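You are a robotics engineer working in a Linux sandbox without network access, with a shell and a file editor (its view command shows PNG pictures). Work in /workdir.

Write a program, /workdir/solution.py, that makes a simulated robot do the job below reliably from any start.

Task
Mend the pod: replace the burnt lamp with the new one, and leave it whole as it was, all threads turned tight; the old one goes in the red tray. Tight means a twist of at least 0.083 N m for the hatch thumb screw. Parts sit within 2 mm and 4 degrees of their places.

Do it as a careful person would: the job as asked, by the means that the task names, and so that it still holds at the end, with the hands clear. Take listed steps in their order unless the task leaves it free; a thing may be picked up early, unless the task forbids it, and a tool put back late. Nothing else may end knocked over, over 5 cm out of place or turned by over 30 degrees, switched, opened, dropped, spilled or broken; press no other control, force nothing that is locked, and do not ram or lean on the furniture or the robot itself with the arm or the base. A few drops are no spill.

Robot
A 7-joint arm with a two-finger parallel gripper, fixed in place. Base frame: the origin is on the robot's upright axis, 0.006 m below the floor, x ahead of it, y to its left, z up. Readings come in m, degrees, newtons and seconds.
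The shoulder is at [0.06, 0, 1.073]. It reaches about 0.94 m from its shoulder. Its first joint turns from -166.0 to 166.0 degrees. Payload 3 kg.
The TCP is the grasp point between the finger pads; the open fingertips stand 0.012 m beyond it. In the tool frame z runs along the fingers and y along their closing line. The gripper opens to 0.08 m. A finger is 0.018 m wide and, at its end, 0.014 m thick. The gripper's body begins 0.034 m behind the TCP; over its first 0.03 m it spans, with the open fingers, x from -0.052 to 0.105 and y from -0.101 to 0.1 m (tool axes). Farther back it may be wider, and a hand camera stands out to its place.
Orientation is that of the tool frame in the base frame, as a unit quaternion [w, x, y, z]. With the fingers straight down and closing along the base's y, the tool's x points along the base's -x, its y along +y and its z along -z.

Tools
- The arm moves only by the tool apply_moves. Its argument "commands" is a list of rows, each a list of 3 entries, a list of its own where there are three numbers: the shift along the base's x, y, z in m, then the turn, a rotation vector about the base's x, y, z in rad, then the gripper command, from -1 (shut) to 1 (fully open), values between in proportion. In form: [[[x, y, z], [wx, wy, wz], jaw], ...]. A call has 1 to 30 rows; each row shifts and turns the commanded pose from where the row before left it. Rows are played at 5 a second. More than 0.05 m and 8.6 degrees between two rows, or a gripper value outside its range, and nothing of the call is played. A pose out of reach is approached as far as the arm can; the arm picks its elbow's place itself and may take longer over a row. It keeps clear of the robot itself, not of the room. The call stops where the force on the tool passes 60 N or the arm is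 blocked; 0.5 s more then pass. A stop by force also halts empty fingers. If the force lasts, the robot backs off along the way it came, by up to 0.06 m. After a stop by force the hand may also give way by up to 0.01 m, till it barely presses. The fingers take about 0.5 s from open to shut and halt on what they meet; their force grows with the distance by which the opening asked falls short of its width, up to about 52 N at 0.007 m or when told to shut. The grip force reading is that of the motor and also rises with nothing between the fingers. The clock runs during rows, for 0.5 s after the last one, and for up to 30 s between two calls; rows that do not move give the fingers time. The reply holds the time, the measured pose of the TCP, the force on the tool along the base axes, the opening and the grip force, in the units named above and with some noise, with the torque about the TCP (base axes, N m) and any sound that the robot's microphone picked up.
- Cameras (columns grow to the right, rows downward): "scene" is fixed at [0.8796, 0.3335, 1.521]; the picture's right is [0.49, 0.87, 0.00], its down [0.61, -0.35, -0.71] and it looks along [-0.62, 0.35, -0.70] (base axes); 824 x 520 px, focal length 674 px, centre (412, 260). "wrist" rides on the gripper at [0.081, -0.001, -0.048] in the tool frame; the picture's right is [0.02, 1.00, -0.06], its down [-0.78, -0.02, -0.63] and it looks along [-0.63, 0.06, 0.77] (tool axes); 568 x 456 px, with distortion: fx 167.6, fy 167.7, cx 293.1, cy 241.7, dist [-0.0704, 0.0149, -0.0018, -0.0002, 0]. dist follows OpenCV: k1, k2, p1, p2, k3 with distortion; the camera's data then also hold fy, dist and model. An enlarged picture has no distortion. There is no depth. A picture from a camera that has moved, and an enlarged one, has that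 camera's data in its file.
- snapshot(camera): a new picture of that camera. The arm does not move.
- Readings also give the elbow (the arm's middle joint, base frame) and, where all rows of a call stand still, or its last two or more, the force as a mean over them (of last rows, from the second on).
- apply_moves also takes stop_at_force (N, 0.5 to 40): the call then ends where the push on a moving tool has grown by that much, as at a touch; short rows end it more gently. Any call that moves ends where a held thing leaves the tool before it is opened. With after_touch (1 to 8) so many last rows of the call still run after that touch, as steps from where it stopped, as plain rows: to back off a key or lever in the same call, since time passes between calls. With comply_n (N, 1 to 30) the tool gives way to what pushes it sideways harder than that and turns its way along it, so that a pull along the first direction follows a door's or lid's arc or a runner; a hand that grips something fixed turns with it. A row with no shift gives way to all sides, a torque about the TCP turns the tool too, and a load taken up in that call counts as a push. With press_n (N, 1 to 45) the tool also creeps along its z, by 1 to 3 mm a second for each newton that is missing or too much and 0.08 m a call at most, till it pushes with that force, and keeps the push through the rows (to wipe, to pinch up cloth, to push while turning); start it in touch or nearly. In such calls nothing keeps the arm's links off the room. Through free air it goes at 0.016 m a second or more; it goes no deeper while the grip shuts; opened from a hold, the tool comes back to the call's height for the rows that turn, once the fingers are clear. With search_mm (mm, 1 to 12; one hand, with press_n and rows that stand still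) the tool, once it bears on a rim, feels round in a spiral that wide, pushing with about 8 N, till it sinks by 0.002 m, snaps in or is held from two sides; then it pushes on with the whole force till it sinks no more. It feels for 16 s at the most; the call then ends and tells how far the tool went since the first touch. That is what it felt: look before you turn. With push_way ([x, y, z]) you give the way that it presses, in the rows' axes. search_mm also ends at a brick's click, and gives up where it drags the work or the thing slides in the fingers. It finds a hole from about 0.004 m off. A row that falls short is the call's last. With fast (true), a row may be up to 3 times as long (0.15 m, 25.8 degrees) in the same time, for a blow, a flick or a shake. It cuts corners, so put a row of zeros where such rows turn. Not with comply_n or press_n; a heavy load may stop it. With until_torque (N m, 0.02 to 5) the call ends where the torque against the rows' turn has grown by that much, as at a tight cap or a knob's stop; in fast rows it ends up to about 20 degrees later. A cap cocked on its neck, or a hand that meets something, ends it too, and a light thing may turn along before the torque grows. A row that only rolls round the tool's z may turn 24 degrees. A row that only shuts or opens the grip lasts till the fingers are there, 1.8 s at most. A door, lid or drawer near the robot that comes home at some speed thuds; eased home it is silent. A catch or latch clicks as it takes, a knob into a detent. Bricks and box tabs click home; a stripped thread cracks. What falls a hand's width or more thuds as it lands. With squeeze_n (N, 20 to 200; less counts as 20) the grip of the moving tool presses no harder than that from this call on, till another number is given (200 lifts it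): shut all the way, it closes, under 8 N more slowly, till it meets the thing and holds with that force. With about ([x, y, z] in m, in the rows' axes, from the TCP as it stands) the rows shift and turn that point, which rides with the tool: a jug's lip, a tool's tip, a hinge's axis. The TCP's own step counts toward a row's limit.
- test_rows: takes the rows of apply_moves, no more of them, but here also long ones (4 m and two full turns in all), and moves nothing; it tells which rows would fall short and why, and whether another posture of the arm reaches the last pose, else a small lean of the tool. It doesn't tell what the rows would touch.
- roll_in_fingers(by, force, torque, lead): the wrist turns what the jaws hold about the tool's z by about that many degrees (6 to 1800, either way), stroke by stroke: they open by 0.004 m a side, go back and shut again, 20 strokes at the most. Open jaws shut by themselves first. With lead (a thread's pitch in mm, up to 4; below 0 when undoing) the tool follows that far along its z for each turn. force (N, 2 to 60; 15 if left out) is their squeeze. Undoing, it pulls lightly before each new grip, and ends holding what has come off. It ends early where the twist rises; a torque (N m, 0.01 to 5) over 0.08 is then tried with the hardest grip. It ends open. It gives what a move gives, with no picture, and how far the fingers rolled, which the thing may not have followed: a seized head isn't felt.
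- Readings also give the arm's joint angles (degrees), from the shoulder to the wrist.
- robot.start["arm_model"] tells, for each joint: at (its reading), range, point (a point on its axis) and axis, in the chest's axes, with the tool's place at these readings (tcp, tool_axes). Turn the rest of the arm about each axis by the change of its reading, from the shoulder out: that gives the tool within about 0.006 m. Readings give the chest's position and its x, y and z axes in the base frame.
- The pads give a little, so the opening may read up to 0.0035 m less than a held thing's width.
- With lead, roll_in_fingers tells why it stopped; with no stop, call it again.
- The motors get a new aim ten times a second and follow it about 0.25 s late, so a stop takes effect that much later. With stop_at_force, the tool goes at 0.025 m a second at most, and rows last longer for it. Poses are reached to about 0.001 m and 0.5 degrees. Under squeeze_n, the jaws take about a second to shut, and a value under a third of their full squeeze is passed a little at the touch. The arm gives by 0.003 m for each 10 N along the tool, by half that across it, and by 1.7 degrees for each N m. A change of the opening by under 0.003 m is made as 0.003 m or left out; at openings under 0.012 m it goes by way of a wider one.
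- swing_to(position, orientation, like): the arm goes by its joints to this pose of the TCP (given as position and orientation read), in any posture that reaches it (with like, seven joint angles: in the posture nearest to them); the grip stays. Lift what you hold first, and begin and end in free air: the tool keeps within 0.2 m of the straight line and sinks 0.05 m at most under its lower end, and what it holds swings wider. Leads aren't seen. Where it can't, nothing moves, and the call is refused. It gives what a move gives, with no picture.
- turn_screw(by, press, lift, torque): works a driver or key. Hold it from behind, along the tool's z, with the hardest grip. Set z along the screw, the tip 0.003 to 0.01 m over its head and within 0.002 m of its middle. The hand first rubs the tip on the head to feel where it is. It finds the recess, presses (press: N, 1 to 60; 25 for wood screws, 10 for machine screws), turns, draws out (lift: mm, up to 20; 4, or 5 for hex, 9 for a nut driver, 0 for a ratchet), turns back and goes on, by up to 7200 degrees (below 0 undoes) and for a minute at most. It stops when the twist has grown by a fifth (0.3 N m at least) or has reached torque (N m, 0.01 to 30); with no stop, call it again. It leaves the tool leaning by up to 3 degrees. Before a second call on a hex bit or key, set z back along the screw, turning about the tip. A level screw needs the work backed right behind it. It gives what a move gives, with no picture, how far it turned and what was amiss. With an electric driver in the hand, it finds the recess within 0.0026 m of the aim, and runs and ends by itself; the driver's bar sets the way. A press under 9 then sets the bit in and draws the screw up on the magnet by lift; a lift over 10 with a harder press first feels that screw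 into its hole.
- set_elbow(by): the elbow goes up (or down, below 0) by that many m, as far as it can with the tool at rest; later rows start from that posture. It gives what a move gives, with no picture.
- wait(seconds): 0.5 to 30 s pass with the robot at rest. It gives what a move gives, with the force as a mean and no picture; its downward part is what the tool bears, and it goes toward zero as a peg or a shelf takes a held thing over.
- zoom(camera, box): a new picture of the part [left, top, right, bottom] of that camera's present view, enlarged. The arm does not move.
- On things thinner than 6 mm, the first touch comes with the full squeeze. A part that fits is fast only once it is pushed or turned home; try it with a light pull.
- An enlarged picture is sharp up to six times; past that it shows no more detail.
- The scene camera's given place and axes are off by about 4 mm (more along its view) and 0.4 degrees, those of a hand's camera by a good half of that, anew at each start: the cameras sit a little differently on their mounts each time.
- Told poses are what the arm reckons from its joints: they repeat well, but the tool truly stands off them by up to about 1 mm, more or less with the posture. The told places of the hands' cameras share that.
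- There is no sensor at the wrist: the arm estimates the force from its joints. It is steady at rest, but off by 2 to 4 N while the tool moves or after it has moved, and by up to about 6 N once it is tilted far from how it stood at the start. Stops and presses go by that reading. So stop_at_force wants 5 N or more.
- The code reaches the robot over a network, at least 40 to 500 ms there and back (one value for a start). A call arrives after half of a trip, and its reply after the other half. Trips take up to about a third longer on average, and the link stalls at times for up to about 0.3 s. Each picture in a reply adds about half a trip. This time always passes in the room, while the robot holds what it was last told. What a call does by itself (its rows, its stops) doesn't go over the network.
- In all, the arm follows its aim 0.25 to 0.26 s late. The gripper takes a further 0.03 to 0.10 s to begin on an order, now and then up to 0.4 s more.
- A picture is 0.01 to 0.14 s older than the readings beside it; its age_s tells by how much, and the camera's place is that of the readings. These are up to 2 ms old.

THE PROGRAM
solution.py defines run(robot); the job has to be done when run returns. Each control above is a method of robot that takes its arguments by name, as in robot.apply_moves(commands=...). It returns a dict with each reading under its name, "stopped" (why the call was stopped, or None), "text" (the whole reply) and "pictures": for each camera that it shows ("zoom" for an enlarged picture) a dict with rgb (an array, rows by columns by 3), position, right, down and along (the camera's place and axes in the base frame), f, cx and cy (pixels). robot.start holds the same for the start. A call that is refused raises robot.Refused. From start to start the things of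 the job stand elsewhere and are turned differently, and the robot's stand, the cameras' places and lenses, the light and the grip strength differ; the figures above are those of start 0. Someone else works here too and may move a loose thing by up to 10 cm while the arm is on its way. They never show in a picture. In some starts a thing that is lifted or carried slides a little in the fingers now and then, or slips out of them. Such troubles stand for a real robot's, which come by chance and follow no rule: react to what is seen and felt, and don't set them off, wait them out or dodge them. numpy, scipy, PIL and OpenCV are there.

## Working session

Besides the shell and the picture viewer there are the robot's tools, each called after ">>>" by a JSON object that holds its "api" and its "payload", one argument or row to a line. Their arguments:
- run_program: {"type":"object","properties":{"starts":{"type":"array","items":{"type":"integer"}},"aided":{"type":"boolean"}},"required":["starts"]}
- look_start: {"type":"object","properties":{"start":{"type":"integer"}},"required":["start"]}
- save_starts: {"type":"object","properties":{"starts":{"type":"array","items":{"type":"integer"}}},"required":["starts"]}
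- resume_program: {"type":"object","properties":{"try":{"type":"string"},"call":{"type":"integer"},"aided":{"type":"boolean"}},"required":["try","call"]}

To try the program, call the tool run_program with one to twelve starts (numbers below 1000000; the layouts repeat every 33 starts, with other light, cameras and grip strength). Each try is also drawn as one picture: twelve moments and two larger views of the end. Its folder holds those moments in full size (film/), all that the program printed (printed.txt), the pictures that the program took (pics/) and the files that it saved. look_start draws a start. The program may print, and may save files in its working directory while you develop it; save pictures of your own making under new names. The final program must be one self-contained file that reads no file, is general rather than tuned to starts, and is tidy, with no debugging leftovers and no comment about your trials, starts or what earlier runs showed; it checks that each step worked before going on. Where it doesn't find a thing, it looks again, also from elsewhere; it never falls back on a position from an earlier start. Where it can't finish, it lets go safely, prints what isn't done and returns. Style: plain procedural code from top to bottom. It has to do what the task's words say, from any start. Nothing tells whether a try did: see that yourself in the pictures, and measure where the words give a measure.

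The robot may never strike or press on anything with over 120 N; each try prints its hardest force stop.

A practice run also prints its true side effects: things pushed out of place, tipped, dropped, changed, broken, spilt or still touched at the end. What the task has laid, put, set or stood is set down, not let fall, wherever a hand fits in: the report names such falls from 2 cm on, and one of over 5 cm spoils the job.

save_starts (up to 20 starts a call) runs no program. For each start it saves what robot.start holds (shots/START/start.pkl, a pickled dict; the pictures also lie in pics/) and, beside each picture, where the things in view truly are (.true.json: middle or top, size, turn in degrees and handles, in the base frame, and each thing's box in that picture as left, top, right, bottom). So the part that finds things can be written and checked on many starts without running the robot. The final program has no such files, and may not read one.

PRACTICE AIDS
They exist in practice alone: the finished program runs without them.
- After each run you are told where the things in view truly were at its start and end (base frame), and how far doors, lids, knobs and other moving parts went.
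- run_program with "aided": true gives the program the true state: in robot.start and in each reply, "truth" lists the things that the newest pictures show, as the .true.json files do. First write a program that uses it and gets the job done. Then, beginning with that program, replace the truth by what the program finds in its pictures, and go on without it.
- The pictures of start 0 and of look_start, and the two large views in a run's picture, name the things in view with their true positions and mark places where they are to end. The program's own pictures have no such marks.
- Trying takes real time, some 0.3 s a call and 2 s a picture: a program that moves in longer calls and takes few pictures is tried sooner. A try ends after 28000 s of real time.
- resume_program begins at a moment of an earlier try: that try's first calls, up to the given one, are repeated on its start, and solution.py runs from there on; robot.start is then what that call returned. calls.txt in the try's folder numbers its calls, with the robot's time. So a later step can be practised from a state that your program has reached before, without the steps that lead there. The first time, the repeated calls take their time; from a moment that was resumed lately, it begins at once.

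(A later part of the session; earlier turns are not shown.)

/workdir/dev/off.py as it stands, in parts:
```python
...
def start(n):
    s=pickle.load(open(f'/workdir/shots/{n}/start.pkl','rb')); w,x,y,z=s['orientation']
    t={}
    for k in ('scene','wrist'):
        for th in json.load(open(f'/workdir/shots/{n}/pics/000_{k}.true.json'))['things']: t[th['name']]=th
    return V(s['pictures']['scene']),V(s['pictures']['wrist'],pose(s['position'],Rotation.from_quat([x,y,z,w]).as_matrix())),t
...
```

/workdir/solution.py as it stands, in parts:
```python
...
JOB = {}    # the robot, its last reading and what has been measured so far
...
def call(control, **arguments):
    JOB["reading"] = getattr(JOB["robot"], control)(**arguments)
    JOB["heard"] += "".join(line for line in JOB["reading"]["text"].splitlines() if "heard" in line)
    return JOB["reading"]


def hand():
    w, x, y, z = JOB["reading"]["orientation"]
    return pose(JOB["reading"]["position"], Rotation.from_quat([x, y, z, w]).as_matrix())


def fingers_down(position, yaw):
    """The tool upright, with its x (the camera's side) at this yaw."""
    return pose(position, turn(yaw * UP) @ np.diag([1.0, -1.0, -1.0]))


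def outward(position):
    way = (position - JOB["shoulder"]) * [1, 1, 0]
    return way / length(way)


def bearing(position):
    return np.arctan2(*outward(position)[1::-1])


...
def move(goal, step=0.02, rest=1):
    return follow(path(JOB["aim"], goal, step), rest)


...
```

```bash
cd /workdir && dev/lg 037_start315 '> in_hand #39' 'NEVER' 'fit[0-9]' | cut -c1-200 | head -60; for f in runs/03[12]*/log.txt; do echo $f; awk '/> push_home/{p=1} p&&/#/{print} /< push_home/{p=0}' $f | sed 's/  */ /g; s/pod\[.*|[^]]*\]//; s/T \[[^]]*\]//' | grep -v push_home | cut -c1-130; done
```

```text
 > in_hand #39
 < in_hand [-0.6 -0.2 18.2|0.1 0.2 0.0]
 #41 appl[3] t547 pod[-15.3 -0.1 2.7|0.0 0.1 -0.0] F [0.8 1.0 0.1] T [-0.11 -0.11 0.11] w14.5 q3=27 q7=-87 
 TRUE new lamp [0.282 0.734 0.806] -9.0 0 [0.799 0.812]
 #42 appl[3] t549 pod[-15.4 -0.3 4.0|0.0 0.1 -0.0] F [-0.7 -0.3 0.5] T [0.04 -0.28 0.08] w14.5 q3=27 q7=-87 
 TRUE new lamp [0.282 0.734 0.807] -9.0 0 [0.801 0.813]
 #43 appl[3] t550 pod[-15.4 -0.3 4.0|0.0 0.1 -0.0] F [-0.7 -0.3 0.4] T [0.05 -0.28 0.07] w14.5 q3=27 q7=-87 
 #44 appl[3] t552 pod[-15.6 -0.1 3.0|0.0 0.1 -0.0] F [-0.5 0.0 0.8] T [0.04 -0.24 0.1] w14.5 q3=27 q7=-87 
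 TRUE new lamp [0.282 0.734 0.806] -9.0 0 [0.799 0.812]
 #45 appl[3] t553 pod[-15.6 -0.1 3.0|0.0 0.1 -0.0] F [-0.6 0.1 0.9] T [0.03 -0.25 0.12] w14.5 q3=27 q7=-87 
 #46 appl[9 6] t555 pod[-14.9 0.2 2.0|0.6 0.1 -0.0] F [-0.7 -1.4 -0.7] T [0.05 -0.23 0.09] w14.5 q3=27 q7=-87 ['TOUCH3']
 TRUE new lamp [0.283 0.734 0.805] -8.0 0 [0.799 0.812]
 TRUE burnt lamp [0.045 0.743 0.75] -30.0 0 [0.744 0.757]
 > push_home #46
 #47 appl[6 10] t557 pod[-15.0 -0.1 -0.1|0.6 0.1 -0.0] F [-2.5 -5.1 9.5] T [-0.22 -0.25 0.1] w14.5 q3=27 q7=-87 
 TRUE new lamp [0.283 0.734 0.803] -8.0 0 [0.796 0.809]
 TRUE engine pod [0.293 0.733 0.777] -9.0 0 [0.74 0.815]
 #48 appl[6 20] t559 pod[-15.0 0.4 -0.6|0.6 0.1 0.1] F [-3.6 -9.0 19.4] T [-0.24 -0.26 0.12] w14.5 q3=27 q7=-87 
 TRUE new lamp [0.283 0.735 0.802] -8.0 0 [0.796 0.809]
 TRUE hatch thumb screw [0.318 0.645 0.765] -16.0 0 [0.753 0.777]
 TRUE engine pod board [0.274 0.709 0.742] 4.0 0 [0.73 0.754]
 #49 appl[6 30] t562 pod[-14.6 1.6 -2.9|0.6 0.0 0.3] F [-4.5 -9.3 29.7] T [-0.38 -0.24 0.03] w14.5 q3=26 q7=-87 
 TRUE pod hatch [0.281 0.652 0.759] -8.0 0 [0.74 0.778]
 TRUE new lamp [0.283 0.736 0.8] -8.0 0 [0.794 0.807]
 TRUE hatch thumb screw [0.319 0.646 0.765] -16.0 0 [0.753 0.777]
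 TRUE burnt lamp [0.045 0.744 0.75] -30.0 0 [0.744 0.757]
 TRUE engine pod [0.293 0.734 0.777] -9.0 0 [0.74 0.815]
 TRUE engine pod board [0.275 0.71 0.742] 4.0 0 [0.73 0.754]
 TRUE red tray [0.045 0.744 0.748] -103.0 0 [0.74 0.757]
 #50 appl[6 38] t563 pod[-14.6 2.2 -5.7|0.6 0.0 0.3] F [-1.2 -0.5 2.5] T [0.03 -0.15 0.02] w14.8 q3=26 q7=-87 ['heard: snap' 'stopped in row 3: the force on the tool passed its limit at 67 N (the ']
 TRUE new lamp [0.283 0.737 0.798] -8.0 0 [0.791 0.804]
 TRUE hatch thumb screw [0.319 0.647 0.765] -16.0 0 [0.753 0.777]
 TRUE burnt lamp [0.045 0.745 0.75] -30.0 0 [0.744 0.757]
 TRUE engine pod [0.294 0.735 0.777] -9.0 0 [0.74 0.815]
 TRUE engine pod board [0.275 0.711 0.742] 4.0 0 [0.73 0.754]
 TRUE red tray [0.046 0.744 0.748] -103.0 0 [0.74 0.757]
 #51 appl[6 1] t565 pod[-14.6 2.2 -5.7|0.6 0.0 0.3] F [-1.1 -0.7 2.2] T [0.02 -0.14 0.05] w14.5 q3=26 q7=-87 
 < push_home None
 #52 appl[2 200] t566 pod[-14.6 2.9 -6.5|0.6 0.0 0.3] F [-1.1 0.8 0.0] T [-0.12 -0.36 0.01] w22.6 q3=26 q7=-87 
 TRUE new lamp [0.283 0.736 0.798] -8.0 0 [0.791 0.804]
 TRUE engine pod [0.293 0.734 0.777] -9.0 0 [0.74 0.815]
 TRUE engine pod board [0.275 0.71 0.742] 4.0 0 [0.73 0.754]
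 TRUE red tray [0.045 0.744 0.748] -103.0 0 [0.74 0.757]
 #53 appl[4] t568 pod[-14.5 2.9 18.2|0.6 0.0 0.3] F [0.7 0.7 -2.4] T [-0.06 0.01 -0.09] w22.6 q3=27 q7=-87 
 #54 appl[2 20] t570 pod[-14.5 2.9 18.2|0.6 0.0 0.3] F [0.7 0.8 -2.4] T [-0.05 0.01 -0.09] w0.0 q3=27 q7=-87 
 #55 appl[2 200] t572 pod[-14.5 2.9 18.2|0.6 0.0 0.3] F [0.8 0.9 -2.4] T [-0.07 0.02 -0.09] w22.0 q3=27 q7=-87 
 < plug_lamp_in None
 > find_lamp #55
 #56 appl[18] t576 pod[-11.6 23.2 128.8|-78.0 -0.1 0.1] F [-1.1 -0.3 0.1] T [0.03 -0.36 0.03] w22.0 q3=17 q7=-15 
 #58 appl[9] t580 pod[-35.9 25.6 49.4|-47.9] F [-0.1 0.0 1.4] T [0.05 -0.13 0.26] w22.0 q3=20 q7=-42 
 #60 appl[19] t585 pod[-30.7 -23.6 49.3|61.9 -0.3 0.0] F [-1.1 0.4 0.2] T [0.0 -0.24 0.02] w22.0 q3=38 q7=-142 
 < measure_lamp ([282.7 736.1 791.7|171.2] 0.7638)
 < find_lamp [282.7 736.1 791.7|171.2]
 > see_pod #61
 #62 appl[13] t594 pod[-30.4 0.3 44.2|-0.1 0.2 0.1] F [-0.8 1.4 0.4] T [-0.16 -0.18 0.13] w22.0 q3=27 q7=-86 
 < see_pod True
 < fit_new_lamp True
 > stand_clear #63
 #64 appl[6] t597 pod[-30.7 -2.2 144.4|-0.2 0.2 0.1] F [-1.7 0.2 1.8] T [0.01 -0.31 0.06] w22.0 q3=29 q7=-87 
 < stand_clear None
runs/031_start300/log.txt
 #170 appl[6, 10] t396  F [-4.7, -0.8, 10.9]  w13.8 
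 #171 appl[6, 20] t398  F [-5.6, -2.4, 20.7]  w13.8 
 #172 appl[6, 30] t400  F [-5.8, -5.1, 29.2]  w13.8 
 #173 appl[6, 38] t402  F [-6.3, -5.8, 38.1]  w13.8 ['heard: snap']
 #174 appl[6, 1] t404  F [1.8, 5.8, 1.4]  w13.8 
runs/031_start301/log.txt
 #183 appl[6, 10] t440  F [-0.6, -3.7, 10.4]  w14.4 
 #184 appl[6, 20] t442  F [-2.5, -8.7, 19.8]  w14.4 ['heard: snap']
 #185 appl[6, 1] t444  F [0.1, 0.5, 0.8]  w14.4 
runs/031_start302/log.txt
 #175 appl[6, 10] t417  F [0.6, -1.2, 10.5]  w14.6 
 #176 appl[6, 20] t419  F [-0.3, -5.9, 20.4]  w14.6 ['heard: snap']
 #177 appl[6, 1] t421  F [2.8, 3.2, -0.4]  w14.6 
runs/031_start303/log.txt
 #179 appl[6, 10] t443  F [-0.3, -1.1, 9.4]  w14.4 
 #180 appl[6, 20] t445  F [-0.3, -3.7, 20.4]  w14.4 ['heard: snap']
 #181 appl[6, 1] t447  F [0.0, 2.5, 1.6]  w14.4 
runs/031_start304/log.txt
 #187 appl[6, 10] t458  F [-1.3, -2.3, 9.4]  w13.6 
 #188 appl[6, 20] t460  F [-3.1, -5.4, 19.0]  w13.6 ['heard: snap']
 #189 appl[6, 1] t462  F [2.5, -0.4, -0.3]  w13.6 
runs/031_start305/log.txt
 #189 appl[6, 10] t419  F [2.5, -0.1, 9.7]  w13.6 ['heard: snap']
 #190 appl[6, 1] t421  F [2.5, -0.1, 1.1]  w13.6 
runs/031_start306/log.txt
 #173 appl[6, 10] t398  F [-0.7, -3.4, 10.2]  w13.9 
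 #174 appl[6, 20] t399  F [-0.9, -5.0, 18.8]  w13.9 ['heard: snap']
 #175 appl[6, 1] t401  F [2.4, 3.3, 1.0]  w13.9 
runs/031_start307/log.txt
 #175 appl[6, 10] t401  F [-1.8, -2.5, 8.9]  w14.0 
 #176 appl[6, 20] t403  F [-1.8, -5.8, 20.4]  w14.0 ['heard: snap']
 #177 appl[6, 1] t404  F [2.0, 1.9, 1.0]  w14.0 
runs/031_start308/log.txt
 #177 appl[6, 10] t402  F [-0.5, -1.2, 8.8]  w14.4 
 #178 appl[6, 20] t404  F [-2.2, -4.6, 20.2]  w14.4 
 #179 appl[6, 30] t406  F [-3.8, -7.7, 28.9]  w14.4 ['heard: snap']
 #180 appl[6, 1] t408  F [0.9, 2.6, 1.0]  w14.4 
runs/031_start309/log.txt
 #211 appl[6, 10] t508  F [-3.1, -3.6, 10.2]  w14.1 
 #212 appl[6, 20] t510  F [-6.9, -6.2, 20.3]  w14.1 ['heard: snap']
 #213 appl[6, 1] t512  F [0.7, -0.2, 0.3]  w14.1 
runs/031_start310/log.txt
 #191 appl[6, 10] t519  F [0.1, -3.0, 7.6]  w13.9 ['heard: snap']
 #192 appl[6, 1] t521  F [0.5, -0.3, 2.0]  w13.9 
runs/031_start311/log.txt
 #181 appl[6, 10] t514  F [-2.9, -4.0, 9.9]  w14.3 
 #182 appl[6, 20] t516  F [-1.9, -2.5, 19.8]  w14.3 
 #183 appl[6, 30] t518  F [-4.5, -4.4, 29.6]  w14.3 
 #184 appl[6, 38] t520  F [-4.3, -5.2, 37.8]  w14.3 
 #185 appl[6, 45] t522  F [-2.9, -6.3, 46.1]  w14.3 ['heard: snap']
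 #186 appl[6, 1] t524  F [-0.5, 3.9, 2.5]  w14.3 
runs/032_start312/log.txt
 #212 appl[6, 10] t505  F [-3.8, -3.0, 9.4]  w14.5 
 #213 appl[6, 20] t507  F [-8.7, -5.4, 20.4]  w14.5 
 #214 appl[6, 30] t509  F [-8.1, -5.1, 29.6]  w14.5 ['heard: snap']
 #215 appl[6, 1] t510  F [0.2, -0.9, 0.0]  w14.5 
runs/032_start313/log.txt
 #174 appl[6, 10] t400  F [-3.9, -3.1, 10.1]  w14.0 
 #175 appl[6, 20] t402  F [-8.1, -6.1, 20.1]  w14.0 
 #176 appl[6, 30] t404  F [-11.5, -7.6, 29.7]  w14.0 
 #177 appl[6, 38] t405  F [-4.4, -1.6, 4.5]  w14.0 ['heard: snap', 'stopped in row 3: the force on the tool passed its limit at 64
 #178 appl[6, 1] t407  F [-3.4, -1.0, 2.1]  w14.0 
runs/032_start314/log.txt
 #171 appl[6, 10] t410  F [1.0, -3.8, 9.5]  w14.0 
 #172 appl[6, 20] t412  F [0.9, -8.2, 16.6]  w14.0 ['heard: snap']
 #173 appl[6, 1] t413  F [3.3, -0.6, 1.3]  w14.0 
runs/032_start315/log.txt
runs/032_start316/log.txt
 #185 appl[6, 10] t488  F [-1.1, -2.4, 10.4]  w14.3 
 #186 appl[6, 20] t490  F [-4.4, -5.4, 18.6]  w14.3 ['heard: snap']
 #187 appl[6, 1] t492  F [-0.5, -2.0, 2.4]  w14.3 
runs/032_start317/log.txt
 #189 appl[6, 10] t474  F [1.2, -4.2, 9.7]  w14.6 
 #190 appl[6, 20] t476  F [-0.2, -4.9, 18.4]  w14.6 
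 #191 appl[6, 30] t478  F [-0.7, -9.6, 29.8]  w14.6 ['heard: snap']
 #192 appl[6, 1] t480  F [1.4, 2.7, -0.2]  w14.6 
runs/032_start318/log.txt
 #206 appl[6, 10] t573  F [-0.4, -2.0, 8.9]  w13.3 
 #207 appl[6, 20] t574  F [-1.4, -6.7, 18.4]  w13.3 
 #208 appl[6, 30] t576  F [-2.1, -12.2, 30.1]  w13.3 ['heard: snap']
 #209 appl[6, 1] t578  F [0.9, 2.0, 0.6]  w13.3 
runs/032_start319/log.txt
runs/032_start320/log.txt
 #177 appl[6, 10] t430  F [-0.3, -4.1, 9.4]  w14.1 
 #178 appl[6, 20] t432  F [-1.9, -8.3, 20.8]  w14.1 ['heard: snap']
 #179 appl[6, 1] t434  F [0.6, 1.9, 0.6]  w14.1 
runs/032_start321/log.txt
 #179 appl[6, 10] t452  F [-1.4, -1.2, 8.9]  w13.7 
 #180 appl[6, 20] t454  F [-2.1, -4.2, 20.1]  w13.7 ['heard: snap']
 #181 appl[6, 1] t456  F [4.3, 1.5, 0.7]  w13.7 
runs/032_start322/log.txt
 #176 appl[6, 10] t402  F [2.7, -4.9, 9.4]  w14.4 
 #177 appl[6, 20] t404  F [-0.8, -7.9, 20.5]  w14.4 ['heard: snap']
 #178 appl[6, 1] t405  F [0.2, -2.9, 3.6]  w14.4 
runs/032_start323/log.txt
 #183 appl[6, 10] t486  F [1.8, 0.5, 10.4]  w14.4 
 #184 appl[6, 20] t488  F [0.2, -1.2, 15.9]  w14.4 ['heard: snap']
 #185 appl[6, 1] t490  F [1.3, 4.5, 1.1]  w14.4 
```

```bash
cd /workdir && grep -h "heard: snap" runs/*/log.txt | sed 's/.*appl\[\([^]]*\)\].*/\1/' | sort | uniq -c; grep -l "press_lamp_down" runs/*/log.txt; grep -h "passed its limit" runs/*/log.txt | sed 's/  */ /g; s/pod\[.*|[^]]*\]//; s/T \[[^]]*\]//' | cut -c1-170 | head -40
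```

```text
      8 6, 10
     41 6, 20
     24 6, 30
     15 6, 38
      2 6, 45
runs/029_start46/log.txt
 #63 appl[2, 20] t711  F [-0.4, -0.7, 0.5]  w13.9 ['stopped in row 2: the force on the tool passed its limit at 60 N (the ']
 #190 appl[6, 38] t460  F [0.7, -2.3, 3.8]  w13.5 ['heard: snap', 'stopped in row 2: the force on the tool passed its limit at 63 N (the ']
 #177 appl[6, 30] t400  F [1.4, 1.4, -0.8]  w13.9 ['heard: snap', 'stopped in row 2: the force on the tool passed its limit at 62 N (the ']
 #172 appl[2, 20] t456  F [0.4, 0.1, 3.4]  w15.1 ['stopped in row 1: the force on the tool passed its limit at 60 N (the ']
 #156 appl[2] t393  F [1.2, 0.5, 4.2]  w37.4 ['stopped in row 1: the force on the tool passed its limit at 60 N (the ']
 #177 appl[6, 38] t405  F [-4.4, -1.6, 4.5]  w14.0 ['heard: snap', 'stopped in row 3: the force on the tool passed its limit at 64 N (the ']
 #50 appl[6, 38] t563  F [-1.2, -0.5, 2.5]  w14.8 q3=26 q7=-87 ['heard: snap', 'stopped in row 3: the force on the tool passed its limit at 67 N (the ']
```

```bash
cd /workdir && python dev/build.py
```

```text
(no output)
```

>>> {"api": "run_program", "payload": {
  "starts": [319,315,67,324,325,326,327,328,329,330,331,332],
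  "aided": true
}}

```text
start 319: the program ran to its end; ended at 4 s after 4 calls; force stops 0; side effects: none; picture: runs/038_start319/film.png
truly, at the start (base frame, m): pod hatch middle [0.212, 0.732, 0.821], turned -7.0 degrees; new lamp middle [0.417, 0.566, 0.752], turned -146.0 degrees; hatch thumb screw middle [0.249, 0.727, 0.828], turned 73.0 degrees; red tray top [0.001, 0.739, 0.759], turned -29.0 degrees
truly, at the end (base frame, m): pod hatch middle [0.212, 0.732, 0.821], turned -7.0 degrees; new lamp middle [0.417, 0.566, 0.752], turned -146.0 degrees; hatch thumb screw middle [0.249, 0.727, 0.828], turned 73.0 degrees; red tray top [0.001, 0.739, 0.759], turned -29.0 degrees
The robot refused a call: it found no way there; nothing moved
Not done: find the pod; undo the thumb screw; take the hatch off; put the burnt lamp in the red tray; fit the new lamp; put the hatch back; tighten the thumb screw
calls 3 sim 4 cpu 0

start 315: the program ran to its end; ended at 994 s after 358 calls; force stops 0; side effects: none; picture: runs/038_start315/film.png
truly, at the start (base frame, m): pod hatch middle [0.297, 0.732, 0.808], turned -8.0 degrees; new lamp middle [0.508, 0.676, 0.746], turned 169.0 degrees; hatch thumb screw middle [0.335, 0.727, 0.816], turned -126.0 degrees; red tray top [0.045, 0.741, 0.744], turned -103.0 degrees; engine pod middle [0.293, 0.733, 0.777], turned -8.0 degrees
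truly, at the end (base frame, m): pod hatch middle [0.297, 0.733, 0.808], turned -9.0 degrees; hatch thumb screw middle [0.335, 0.728, 0.815], turned -17.0 degrees; burnt lamp middle [0.045, 0.744, 0.75], turned -30.0 degrees; red tray top [0.044, 0.743, 0.744], turned -103.0 degrees; engine pod middle [0.292, 0.734, 0.777], turned -9.0 degrees; engine pod board middle [0.274, 0.71, 0.742], turned 5.0 degrees; engine pod leaflet middle [0.246, 1.01, 0.863], turned -15.0 degrees; red tray middle [0.044, 0.743, 0.748], turned -103.0 degrees
The pod is mended.
calls 358 sim 994 cpu 35

start 67: the program ran to its end; ended at 4 s after 4 calls; force stops 0; side effects: none; picture: runs/038_start67/film.png
truly, at the start (base frame, m): pod hatch middle [0.224, 0.686, 0.818], turned -12.0 degrees; new lamp middle [0.372, 0.694, 0.755], turned 135.0 degrees; hatch thumb screw middle [0.262, 0.678, 0.824], turned -12.0 degrees; red tray top [-0.01, 0.717, 0.753], turned -101.0 degrees
truly, at the end (base frame, m): pod hatch middle [0.224, 0.686, 0.818], turned -12.0 degrees; new lamp middle [0.372, 0.694, 0.755], turned 135.0 degrees; hatch thumb screw middle [0.262, 0.678, 0.824], turned -12.0 degrees; red tray top [-0.01, 0.717, 0.753], turned -101.0 degrees
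The robot refused a call: it found no way there; nothing moved
Not done: find the pod; undo the thumb screw; take the hatch off; put the burnt lamp in the red tray; fit the new lamp; put the hatch back; tighten the thumb screw
calls 3 sim 4 cpu 0

start 324: the program ran to its end; ended at 899 s after 340 calls; force stops 0; side effects: none; picture: runs/038_start324/film.png
truly, at the start (base frame, m): pod hatch middle [0.216, 0.688, 0.816], turned 12.0 degrees; new lamp middle [0.396, 0.757, 0.756], turned -165.0 degrees; hatch thumb screw middle [0.253, 0.696, 0.823], turned 12.0 degrees; red tray top [-0.003, 0.738, 0.754], turned 139.0 degrees; red tray middle [-0.003, 0.738, 0.757], turned 139.0 degrees; engine pod middle [0.212, 0.688, 0.786], turned 12.0 degrees; engine pod board middle [0.207, 0.689, 0.752], turned -3.0 degrees
truly, at the end (base frame, m): pod hatch middle [0.218, 0.689, 0.816], turned 11.0 degrees; hatch thumb screw middle [0.254, 0.695, 0.823], turned 50.0 degrees; burnt lamp middle [-0.003, 0.738, 0.76], turned 10.0 degrees; red tray top [-0.003, 0.738, 0.754], turned 139.0 degrees; engine pod middle [0.213, 0.687, 0.786], turned 11.0 degrees; engine pod board middle [0.208, 0.689, 0.752], turned -3.0 degrees; engine pod leaflet middle [0.291, 0.958, 0.873], turned -16.0 degrees; red tray middle [-0.003, 0.738, 0.757], turned 139.0 degrees
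The pod is mended.
calls 340 sim 899 cpu 19

start 325: the program ran to its end; ended at 878 s after 322 calls; force stops 0; side effects: none; picture: runs/038_start325/film.png
truly, at the start (base frame, m): pod hatch middle [0.357, 0.702, 0.815], turned 9.0 degrees; new lamp middle [0.612, 0.587, 0.756], turned -179.0 degrees; hatch thumb screw middle [0.393, 0.708, 0.821], turned 9.0 degrees; red tray top [0.098, 0.741, 0.753], turned 176.0 degrees
truly, at the end (base frame, m): pod hatch middle [0.359, 0.705, 0.815], turned 9.0 degrees; hatch thumb screw middle [0.395, 0.71, 0.821], turned 89.0 degrees; burnt lamp middle [0.101, 0.743, 0.759], turned 10.0 degrees; red tray top [0.1, 0.744, 0.753], turned 176.0 degrees; engine pod middle [0.355, 0.704, 0.785], turned 9.0 degrees; engine pod board middle [0.351, 0.672, 0.752], turned -6.0 degrees; engine pod leaflet middle [0.371, 0.952, 0.873], turned -16.0 degrees; red tray middle [0.1, 0.744, 0.757], turned 176.0 degrees
The pod is mended.
calls 322 sim 878 cpu 20

start 326: the program ran to its end; ended at 711 s after 299 calls; force stops 0; side effects: none; picture: runs/038_start326/film.png
truly, at the start (base frame, m): pod hatch middle [0.317, 0.747, 0.808], turned -13.0 degrees; new lamp middle [0.557, 0.582, 0.738], turned -123.0 degrees; hatch thumb screw middle [0.353, 0.739, 0.815], turned -1.0 degrees; red tray top [0.118, 0.771, 0.744], turned -125.0 degrees; engine pod middle [0.312, 0.748, 0.777], turned -13.0 degrees; red tray middle [0.118, 0.771, 0.748], turned -125.0 degrees; engine pod board middle [0.34, 0.726, 0.743], turned 1.0 degrees
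truly, at the end (base frame, m): pod hatch middle [0.318, 0.746, 0.808], turned -15.0 degrees; hatch thumb screw middle [0.355, 0.737, 0.814], turned 86.0 degrees; burnt lamp middle [0.121, 0.772, 0.75], turned -40.0 degrees; red tray top [0.12, 0.773, 0.744], turned -126.0 degrees; engine pod middle [0.314, 0.747, 0.777], turned -14.0 degrees; engine pod board middle [0.341, 0.727, 0.743], turned 0.0 degrees; engine pod leaflet middle [0.394, 1.001, 0.864], turned -5.0 degrees; red tray middle [0.12, 0.773, 0.748], turned -126.0 degrees
The pod is mended.
calls 299 sim 711 cpu 20

start 327: the program ran to its end; ended at 878 s after 304 calls; force stops 0; side effects: none; picture: runs/038_start327/film.png
truly, at the start (base frame, m): pod hatch middle [0.635, 0.303, 0.815], turned -36.0 degrees; new lamp middle [0.762, 0.1, 0.754], turned 55.0 degrees; hatch thumb screw middle [0.665, 0.281, 0.822], turned -156.0 degrees; red tray top [0.488, 0.491, 0.752], turned 81.0 degrees; red tray middle [0.488, 0.491, 0.755], turned 81.0 degrees; engine pod middle [0.631, 0.306, 0.784], turned -36.0 degrees
truly, at the end (base frame, m): pod hatch middle [0.634, 0.302, 0.815], turned -37.0 degrees; hatch thumb screw middle [0.664, 0.28, 0.821], turned 12.0 degrees; burnt lamp middle [0.49, 0.491, 0.758], turned -30.0 degrees; red tray top [0.49, 0.492, 0.752], turned 80.0 degrees; engine pod middle [0.631, 0.305, 0.784], turned -37.0 degrees; engine pod board middle [0.636, 0.278, 0.751], turned -50.0 degrees; red tray middle [0.49, 0.492, 0.755], turned 80.0 degrees; engine pod leaflet middle [0.827, 0.551, 0.871], turned -55.0 degrees
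The pod is mended.
calls 304 sim 878 cpu 21

start 328: the program ran to its end; ended at 892 s after 319 calls; force stops 0; side effects: none; picture: runs/038_start328/film.png
truly, at the start (base frame, m): pod hatch middle [0.228, 0.664, 0.816], turned -2.0 degrees; new lamp middle [0.379, 0.591, 0.757], turned 36.0 degrees; hatch thumb screw middle [0.265, 0.663, 0.824], turned -13.0 degrees; red tray top [-0.014, 0.692, 0.754], turned -157.0 degrees
truly, at the end (base frame, m): pod hatch middle [0.23, 0.667, 0.816], turned -3.0 degrees; hatch thumb screw middle [0.266, 0.664, 0.822], turned -19.0 degrees; burnt lamp middle [-0.014, 0.693, 0.761], turned 30.0 degrees; red tray top [-0.014, 0.695, 0.754], turned -157.0 degrees; engine pod middle [0.225, 0.666, 0.786], turned -3.0 degrees; engine pod board middle [0.239, 0.661, 0.753], turned 4.0 degrees; red tray middle [-0.014, 0.695, 0.758], turned -157.0 degrees; engine pod leaflet middle [0.102, 0.97, 0.874], turned 11.0 degrees
The pod is mended.
calls 319 sim 892 cpu 25

start 329: the program ran to its end; ended at 893 s after 317 calls; force stops 0; side effects: none; picture: runs/038_start329/film.png
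truly, at the start (base frame, m): pod hatch middle [0.25, 0.728, 0.82], turned -6.0 degrees; new lamp middle [0.465, 0.667, 0.758], turned -140.0 degrees; hatch thumb screw middle [0.288, 0.724, 0.826], turned -6.0 degrees; red tray top [-0.01, 0.739, 0.756], turned -170.0 degrees
truly, at the end (base frame, m): pod hatch middle [0.253, 0.73, 0.82], turned -7.0 degrees; hatch thumb screw middle [0.291, 0.725, 0.826], turned 58.0 degrees; burnt lamp middle [-0.01, 0.742, 0.762], turned -30.0 degrees; red tray top [-0.009, 0.741, 0.756], turned -170.0 degrees; engine pod middle [0.248, 0.73, 0.789], turned -7.0 degrees; engine pod board middle [0.245, 0.736, 0.754], turned 6.0 degrees; engine pod leaflet middle [0.118, 1.013, 0.875], turned 18.0 degrees; red tray middle [-0.009, 0.741, 0.76], turned -170.0 degrees
The pod is mended.
calls 317 sim 893 cpu 23

start 330: the program ran to its end; ended at 491 s after 148 calls; force stops 0; side effects: ep screw on the floor; picture: runs/038_start330/film.png
truly, at the start (base frame, m): pod hatch middle [0.322, 0.677, 0.82], turned -4.0 degrees; new lamp middle [0.517, 0.602, 0.76], turned 35.0 degrees; hatch thumb screw middle [0.359, 0.674, 0.827], turned 3.0 degrees; red tray top [0.088, 0.696, 0.758], turned -167.0 degrees
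truly, at the end (base frame, m): pod hatch middle [0.323, 0.629, 0.781], turned 16.0 degrees; new lamp middle [0.517, 0.603, 0.76], turned 35.0 degrees; burnt lamp middle [0.308, 0.678, 0.81], turned -5.0 degrees; red tray top [0.087, 0.696, 0.758], turned -167.0 degrees; engine pod middle [0.318, 0.677, 0.79], turned -5.0 degrees; engine pod board middle [0.308, 0.663, 0.757], turned -3.0 degrees; red tray middle [0.087, 0.696, 0.762], turned -167.0 degrees; engine pod leaflet middle [0.415, 0.958, 0.878], turned 13.0 degrees
Not done: take the hatch off; put the burnt lamp in the red tray; fit the new lamp; put the hatch back; tighten the thumb screw
calls 148 sim 491 cpu 32

start 331: the program ran to its end; ended at 984 s after 351 calls; force stops 0; side effects: none; picture: runs/038_start331/film.png
truly, at the start (base frame, m): pod hatch middle [0.225, 0.686, 0.818], turned -12.0 degrees; new lamp middle [0.372, 0.694, 0.755], turned 135.0 degrees; hatch thumb screw middle [0.262, 0.678, 0.824], turned -12.0 degrees; red tray top [-0.01, 0.717, 0.753], turned -101.0 degrees
truly, at the end (base frame, m): pod hatch middle [0.226, 0.686, 0.818], turned -14.0 degrees; hatch thumb screw middle [0.264, 0.676, 0.824], turned 82.0 degrees; burnt lamp middle [-0.007, 0.718, 0.759], turned -40.0 degrees; red tray top [-0.009, 0.719, 0.753], turned -101.0 degrees; engine pod middle [0.222, 0.687, 0.787], turned -14.0 degrees; engine pod board middle [0.214, 0.674, 0.751], turned 2.0 degrees; engine pod leaflet middle [0.186, 0.967, 0.873], turned 13.0 degrees; red tray middle [-0.009, 0.719, 0.757], turned -101.0 degrees
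The pod is mended.
calls 351 sim 984 cpu 30

start 332: the program ran to its end; ended at 958 s after 356 calls; force stops 0; side effects: none; picture: runs/038_start332/film.png
truly, at the start (base frame, m): pod hatch middle [0.695, 0.448, 0.818], turned -60.0 degrees; new lamp middle [0.794, 0.222, 0.757], turned 138.0 degrees; hatch thumb screw middle [0.714, 0.415, 0.825], turned 154.0 degrees; red tray top [0.529, 0.618, 0.754], turned -13.0 degrees; engine pod middle [0.693, 0.452, 0.787], turned -60.0 degrees
truly, at the end (base frame, m): pod hatch middle [0.697, 0.45, 0.818], turned -63.0 degrees; hatch thumb screw middle [0.714, 0.416, 0.824], turned -18.0 degrees; burnt lamp middle [0.53, 0.617, 0.761], turned -70.0 degrees; red tray top [0.53, 0.619, 0.754], turned -13.0 degrees; engine pod middle [0.695, 0.453, 0.787], turned -63.0 degrees; engine pod board middle [0.679, 0.452, 0.753], turned -41.0 degrees; red tray middle [0.53, 0.619, 0.758], turned -13.0 degrees; engine pod leaflet middle [0.961, 0.646, 0.874], turned -26.0 degrees
The pod is mended.
calls 356 sim 958 cpu 21
```

```bash
cd /workdir && python dev/ev.py '038*'; dev/lg 038_start330 '> take_hatch_off' 'NEVER' 'fit[0-9]' | cut -c1-220 | head -120
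```

```text
038_start67  |  | The robot refused a call: it found no way there; nothing moved / Not done: find the pod; undo the thumb screw; take the hatch off; put the burnt lamp in the red tray; fit the new lamp; put the hatch b
038_start315 twF pop snap low[-7.1 -0.4 14.0] h5.4 h3.2 h0.7 h0.2 twT h0.1 | pick_lamp2 find_lamp4 | The pod is mended. / calls 358 sim 994 cpu 35
038_start319  |  | The robot refused a call: it found no way there; nothing moved / Not done: find the pod; undo the thumb screw; take the hatch off; put the burnt lamp in the red tray; fit the new lamp; put the hatch b
038_start324 twF pop snap low[-7.4 -0.3 13.8] h4.5 h2.1 h0.1 h0.1 twT h0.2 | pick_lamp2 find_lamp4 | The pod is mended. / calls 340 sim 899 cpu 19
038_start325 twF pop #189 touch(grip) snap low[-6.9 0.7 13.9] h4.0 h1.8 h0.3 twT h0.1 | pick_lamp2 find_lamp4 | The pod is mended. / calls 322 sim 878 cpu 20
038_start326 twF pop #149 pick_lamp=None snap low[-6.6 -0.0 14.7] h4.3 h2.1 h0.0 twF h0.1 | pick_lamp2 find_lamp4 | The pod is mended. / calls 299 sim 711 cpu 20
038_start327 twF pop snap #215 touch(grip) low[-8.7 -0.5 15.4] h4.8 h2.5 h0.1 twT h0.2 |  | The pod is mended. / calls 304 sim 878 cpu 21
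038_start328 twF pop #159 pick_lamp=None snap low[-6.7 0.4 14.4] h5.4 h3.0 h0.4 h0.2 twT h0.2 | pick_lamp2 find_lamp4 | The pod is mended. / calls 319 sim 892 cpu 25
038_start329 twF pop snap low[-6.4 -0.2 14.9] h5.1 h2.9 h0.4 h0.2 twT h0.6 |  | The pod is mended. / calls 317 sim 893 cpu 23
038_start330 twF 
    SLIP #104 take_hatch_off pod[-4.2 -71.2 46.1|-0.1 0.7 0.2]
    #104 in_hand=None #106 HEARD thud, thud(set_down) #112 measure_hatch=None #116 measure_hatch=None #122 measure_hatch=None #128 measure_hatch=None #134 measure_hatch=None #140 measure_hatch=None #146 measure_hatch=None #146 find_hatch=None #146 take_hatch_off=False | lift_hatch1 | Not done: take the hatch off; put the burnt lamp in the red tray; fit the new lamp; put the hatch back; tighten the thumb screw / calls 148 sim 491 cpu 32
038_start331 twF pop snap low[-6.7 0.2 14.7] h5.7 h3.4 h1.0 h0.4 twF h0.4 | pick_lamp2 find_lamp4 | The pod is mended. / calls 351 sim 984 cpu 30
038_start332 twF pop snap 
    SLIP #223 put_hatch_back/lift_hatch pod[-22.5 -85.0 -22.2|0.1 0.2 0.1]
    #223 in_hand=None #228 lift_hatch=None #261 lower_hatch=False low[-6.9 0.1 16.9] low[-7.9 0.1 15.6] h5.7 h3.5 h1.1 h0.3 twF h0.1 | lift_hatch3 | The pod is mended. / calls 356 sim 958 cpu 21
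 > take_hatch_off #79
 > free_spot #79
 #80 appl[30] t314 pod[4.9 17.9 190.1|-87.0 0.2 -0.0] F [0.1 1.6 1.6] T [-0.19 0.0 -0.05] w22.1 q3=20 q7=-14 
 #81 appl[2] t315 pod[4.8 17.9 190.6|-87.0 0.2 -0.0] F [0.5 2.2 0.3] T [-0.4 0.05 -0.05] w22.1 q3=20 q7=-14 
 < free_spot [321.4 592.3 755.1|-4.2]
 > see_pod #82
 #83 appl[16] t320 pod[-1.1 -1.0 44.9|-0.2 -0.2 -0.1] F [0.9 0.2 0.4] T [-0.2 -0.04 0.04] w22.1 q3=32 q7=-92 
 < see_pod True
 > find_hatch #84
 #85 appl[12] t324 pod[-16.7 23.7 50.3|-57.1 -0.0 -0.3] F [0.7 1.5 1.3] T [-0.27 -0.03 0.01] w22.1 q3=22 q7=-39 
 #87 appl[19] t330 pod[-19.7 -26.0 49.9|52.9 -0.2 -0.1] F [1.1 0.8 0.8] T [-0.03 0.12 0.05] w22.1 q3=42 q7=-139 
 < measure_hatch [322.9 676.7 827.4|-4.2]
 < find_hatch [322.9 676.7 827.4|-4.2]
 > lift_hatch #88
 #89 appl[12] t336 pod[-1.1 -1.7 39.6|-0.1 -0.1 -0.2] F [1.0 0.7 0.0] T [-0.21 -0.05 -0.07] w22.1 q3=32 q7=-92 
 < hatch_grip [314.4 677.0 841.7|-4.3]
 > grip #90
 #91 appl[2 200] t338 pod[-1.1 -1.7 39.8|-0.1 -0.1 -0.2] F [1.1 0.8 -0.1] T [-0.22 -0.05 -0.07] w25.9 q3=32 q7=-92 
 #92 appl[3] t339 pod[-9.6 -1.7 29.5|-0.1 -0.1 -0.2] F [2.3 0.7 1.3] T [-0.15 0.22 -0.03] w25.9 q3=31 q7=-91 
 #93 appl[3] t341 pod[-9.6 -1.7 29.6|-0.1 -0.1 -0.2] F [2.3 0.8 1.3] T [-0.17 0.22 -0.04] w25.9 q3=31 q7=-91 
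 #94 appl[3] t342 pod[-8.6 -0.5 29.4|-0.1 -0.1 0.3] F [2.2 0.9 0.2] T [-0.25 0.21 -0.02] w25.9 q3=31 q7=-91 
 #95 appl[3] t344 pod[-8.5 -0.5 29.3|-0.1 -0.1 0.3] F [2.2 1.0 0.2] T [-0.25 0.21 -0.03] w25.9 q3=31 q7=-91 
 #96 appl[3] t345 pod[-8.5 -0.8 28.4|-0.1 -0.1 -0.2] F [1.3 1.6 1.0] T [-0.18 0.18 0.01] w25.9 q3=31 q7=-91 
 #97 appl[10 6] t348 pod[-9.2 -0.3 14.0|-0.1 -0.1 -0.2] F [0.7 1.0 0.9] T [-0.3 0.2 -0.09] w25.9 q3=31 q7=-91 
 #98 appl[2 20] t350 pod[-8.9 -0.4 14.2|-0.1 0.5 -0.1] F [0.8 0.5 1.5] T [-0.14 -0.03 -0.05] w11.8 q3=31 q7=-91 
 TRUE engine pod [0.318 0.677 0.79] -4.0 0 [0.754 0.827]
 #99 appl[2 200] t351 pod[-8.9 -0.4 14.2|-0.1 0.5 -0.1] F [0.8 0.5 1.5] T [-0.14 -0.04 -0.06] w11.5 q3=31 q7=-91 
 < grip True
 #100 appl[10] t354 pod[-8.9 0.1 25.3|-0.1 0.5 -0.1] F [1.5 1.8 0.6] T [-0.2 0.2 -0.05] w11.5 q3=31 q7=-92 
 TRUE pod hatch [0.322 0.677 0.832] -4.0 0 [0.813 0.85]
 TRUE hatch thumb screw [0.359 0.675 0.838] -157.0 0 [0.826 0.849]
 TRUE engine pod [0.318 0.677 0.79] -5.0 0 [0.754 0.827]
 #101 appl[7] t357 pod[-9.0 0.2 45.6|-0.1 0.5 -0.1] F [1.4 0.5 0.1] T [-0.2 0.08 -0.06] w11.5 q3=32 q7=-92 
 TRUE pod hatch [0.322 0.677 0.852] -4.0 0 [0.833 0.87]
 TRUE hatch thumb screw [0.359 0.675 0.858] -157.0 0 [0.846 0.869]
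 > in_hand #101
 < in_hand [8.4 -0.2 14.3|-0.3 0.4 -0.0]
 < lift_hatch [8.4 -0.2 14.3|-0.3 0.4 -0.0]
 < nose_shift 0.0003
 #104 appl[10] t360 pod[-4.2 -71.2 46.1|-0.1 0.7 0.2] F [1.5 0.8 1.2] T [-0.21 0.26 0.03] w0.0 q3=34 q7=-92 ['stopped in row 5: the held thing left the tool; the commanded pose is ']
 TRUE pod hatch [0.323 0.629 0.781] 16.0 131 [0.751 0.811]
 TRUE hatch thumb screw [0.315 0.54 0.756] 35.0 96 [0.744 0.768]
 TRUE engine pod board [0.308 0.663 0.757] -3.0 0 [0.745 0.768]
 > in_hand #104
 < in_hand None
 > set_down #104
 #105 appl[2] t361 pod[-4.1 -70.8 46.1|-0.1 0.7 -0.0] F [1.2 1.6 1.0] T [-0.33 0.13 -0.07] w0.0 q3=34 q7=-92 
 TRUE hatch thumb screw [0.15 0.455 0.657] -113.0 13 [0.644 0.67]
 #106 appl[2 200] t362 pod[-4.2 -70.8 47.1|-0.1 0.7 -0.0] F [0.9 1.3 -0.4] T [-0.3 0.04 0.03] w22.1 q3=34 q7=-92 ['heard: thud thud']
 TRUE hatch thumb screw [0.357 0.076 0.011] -131.0 70 [-0.002 0.025]
 #107 appl[4] t364 pod[-4.0 -70.7 71.3|-0.1 0.7 -0.0] F [0.5 0.4 0.3] T [-0.17 -0.05 -0.17] w22.1 q3=36 q7=-93 
 TRUE hatch thumb screw [0.373 0.071 0.011] 2.0 70 [-0.001 0.024]
 #108 appl[2 20] t366 pod[-3.9 -71.6 71.1|-0.1 0.8 -0.0] F [0.4 2.1 -0.1] T [-0.25 -0.03 -0.08] w0.0 q3=36 q7=-93 
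 #109 appl[2 200] t368 pod[-3.9 -71.6 71.1|-0.1 0.8 -0.0] F [0.4 2.1 -0.1] T [-0.25 -0.03 -0.08] w22.1 q3=36 q7=-93 
 < set_down None
 > find_hatch #109
 #110 appl[13] t371 pod[-11.2 -45.8 50.4|-59.1 0.2 0.0] F [0.1 -0.7 0.5] T [0.0 -0.14 0.02] w22.1 q3=24 q7=-37 
 TRUE burnt lamp [0.308 0.678 0.81] -5.0 0 [0.804 0.816]
 #112 appl[19] t376 pod[-15.3 -94.1 49.7|50.8 -0.4 -0.0] F [0.6 1.1 0.5] T [-0.3 0.03 -0.08] w22.1 q3=45 q7=-137 
 < measure_hatch None
 #114 appl[19] t384 pod[-16.4 6.6 49.5|-57.2 0.2 -0.1] F [0.6 0.1 -0.3] T [-0.08 -0.21 -0.08] w22.1 q3=23 q7=-38 
 #116 appl[19] t390 pod[-19.4 -43.2 49.8|52.4 -0.1 -0.0] F [0.4 2.0 0.8] T [-0.31 0.14 -0.1] w22.1 q3=43 q7=-138 
 < measure_hatch None
 #118 appl[25] t399 pod[9.3 -50.9 190.1|-89.5 -0.0 -0.2] F [0.0 0.6 0.6] T [-0.14 0.11 -0.15] w22.1 q3=25 q7=-12 
 < search ((0.5378 [368.9 1081.0 779.8|-120.9]) (0.4929 [272.7 875.6 779.8|57.2]))
 < search ((0.4928 [309.4 885.7 771.3|118.8]) (0.4234 [306.7 1299.5 771.3|-100.5]))
 #120 appl[11] t403 pod[21.1 5.9 49.7|-60.4 -0.2 0.1] F [1.0 2.2 -1.0] T [-0.36 0.12 -0.05] w22.1 q3=25 q7=-37 
 #122 appl[19] t408 pod[16.7 -41.8 50.3|49.4 0.1 0.0] F [1.7 2.8 1.2] T [-0.47 0.12 -0.07] w22.1 q3=44 q7=-138 
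 < measure_hatch None
 #124 appl[26] t418 pod[209.7 -62.1 190.1|-103.9 0.1 -0.2] F [0.5 0.1 1.2] T [-0.03 -0.12 -0.06] w22.1 q3=19 q7=-14 
 < search ((0.5428 [307.0 1081.7 779.8|-122.3]) (0.5150 [307.9 925.0 779.8|-155.2]))
 < search ((0.5540 [772.1 565.7 771.3|52.0]) (0.5082 [265.4 885.1 771.3|87.6]))
 #126 appl[13] t422 pod[363.4 -133.5 49.8|-87.2 0.1 0.1] F [-0.4 1.5 0.3] T [-0.24 -0.13 -0.01] w22.1 q3=17 q7=-44 
 #128 appl[19] t428 pod[371.9 -140.1 49.5|22.3 0.1 -0.2] F [0.8 -0.1 -0.1] T [-0.17 0.05 -0.03] w22.1 q3=27 q7=-153 
 < measure_hatch None
 #130 appl[21] t436 pod[6.0 -79.8 189.6|-89.9 0.1 -0.1] F [2.6 0.5 0.5] T [-0.03 0.3 0.13] w22.1 q3=26 q7=-13 
 < search ((0.6126 [759.3 590.9 779.8|-128.0]) (0.6122 [759.2 590.7 779.8|-128.1]))
 < search ((0.5774 [771.3 588.7 771.3|-130.9]) (0.5348 [777.0 618.0 771.3|79.8]))
 #132 appl[19] t441 pod[345.2 -115.6 49.6|-85.7 -0.2 0.1] F [-0.3 0.4 0.9] T [-0.13 -0.01 0.0] w22.1 q3=16 q7=-44 
 #134 appl[19] t447 pod[354.0 -122.3 50.2|24.0 -0.2 0.1] F [1.0 1.5 1.8] T [-0.31 0.04 -0.02] w22.1 q3=27 q7=-152 
 < measure_hatch None
 #136 appl[28] t456 pod[-201.3 -18.3 190.0|-71.4 0.0 -0.2] F [2.3 1.9 0.7] T [-0.32 0.1 -0.01] w22.1 q3=28 q7=-11 
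 < search ((0.6352 [284.6 883.6 779.8|34.8]) (0.6334 [447.8 1059.3 779.8|-138.5]))
 < search ((0.5622 [287.3 896.2 771.3|29.0]) (0.4336 [452.4 1072.8 771.3|-136.7]))
 #138 appl[19] t462 pod[138.7 27.8 50.4|-67.9 -0.1 -0.1] F [1.3 0.6 1.5] T [-0.02 0.03 0.01] w22.1 q3=19 q7=-43 
 #140 appl[19] t467 pod[138.7 1.2 50.4|42.2 -0.1 -0.1] F [2.1 2.4 0.9] T [-0.41 0.23 -0.15] w22.1 q3=33 q7=-147 
 < measure_hatch None
 #142 appl[23] t476 pod[-10.2 65.7 190.1|-84.9 -0.2 -0.2] F [0.9 0.9 0.4] T [-0.19 0.06 0.0] w22.1 q3=18 q7=-16 
 < search ((0.5609 [274.8 864.8 779.8|57.5]) (0.5401 [382.2 1021.7 779.8|-151.7]))
 < search ((0.5729 [271.7 875.8 771.3|53.1]) (0.4684 [376.2 985.8 771.3|135.6]))
 #144 appl[11] t480 pod[-66.9 32.2 50.0|-53.5 -0.2 -0.3] F [0.8 -0.2 1.7] T [-0.23 0.11 -0.06] w22.1 q3=23 q7=-38 
 #146 appl[19] t486 pod[-64.1 -17.5 50.2|56.6 0.0 0.3] F [1.5 1.3 2.3] T [-0.06 0.1 0.04] w22.1 q3=42 q7=-139 
 < measure_hatch None
 < find_hatch None
 < take_hatch_off False
 > stand_clear #147
 #148 appl[6] t491 pod[-64.0 -17.9 150.1|56.6 0.0 0.3] F [0.6 0.6 1.3] T [-0.07 0.15 -0.12] w22.1 q3=47 q7=-142 
 < stand_clear None
```

View /workdir/runs/038_start330/film.png

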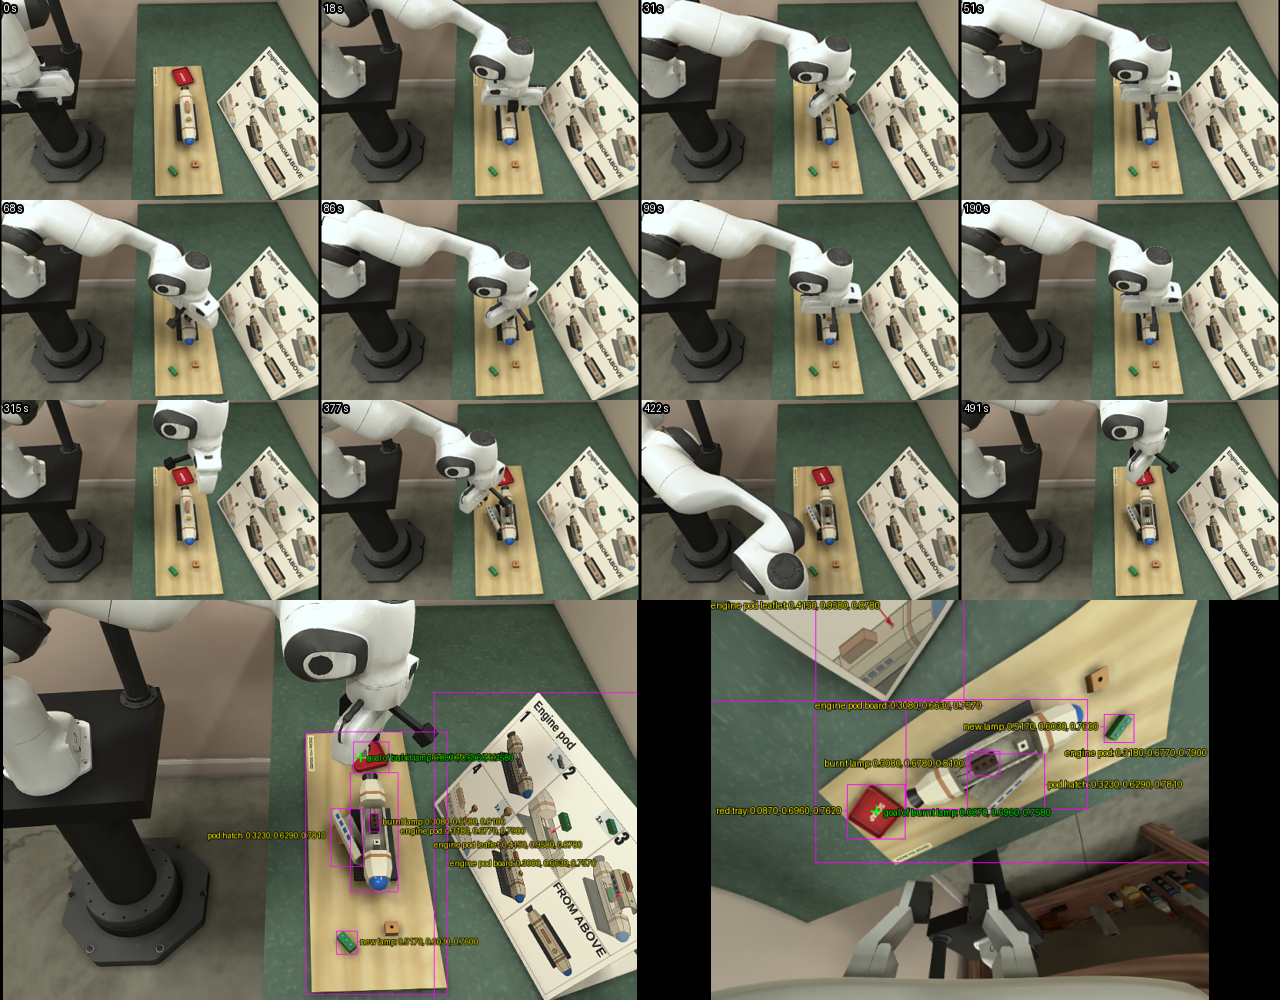

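```bash
cd /workdir && python dev/build.py clean && cat >> solution.py <<'E'


def run(robot):
    JOB.clear()
    JOB.update(robot=robot, reading=robot.start, heard="", jaw=1.0, size=1.0, mount=np.eye(4))
    JOB["shoulder"] = np.add(robot.start["chest position"], robot.start["arm_model"]["point"][1])
    JOB["wrist middle"] = np.mean(robot.start["arm_model"]["range"][6])
    JOB["aim"] = hand()
    def say(t): print(t, np.round(JOB["reading"]["joint angles"]).astype(int).tolist(), np.round(JOB["reading"]["elbow"],2).tolist(), "SHORT" if "out of reach" in JOB["reading"]["text"] else "")
    say("start")
    call("set_elbow", by=0.3); say("elbow")
    p=hand()[:3,3]
    move(fingers_down(p, bearing(p) - np.radians(160))); say("turned")
    call("set_elbow", by=0.3); say("elbow")
    call("set_elbow", by=0.3); say("elbow")
    move(fingers_down(np.r_[(JOB["shoulder"]+0.6*outward(p))[:2],p[2]], bearing(p) - np.radians(160)),0.045); say("out")
E
```

```text
(no output)
```

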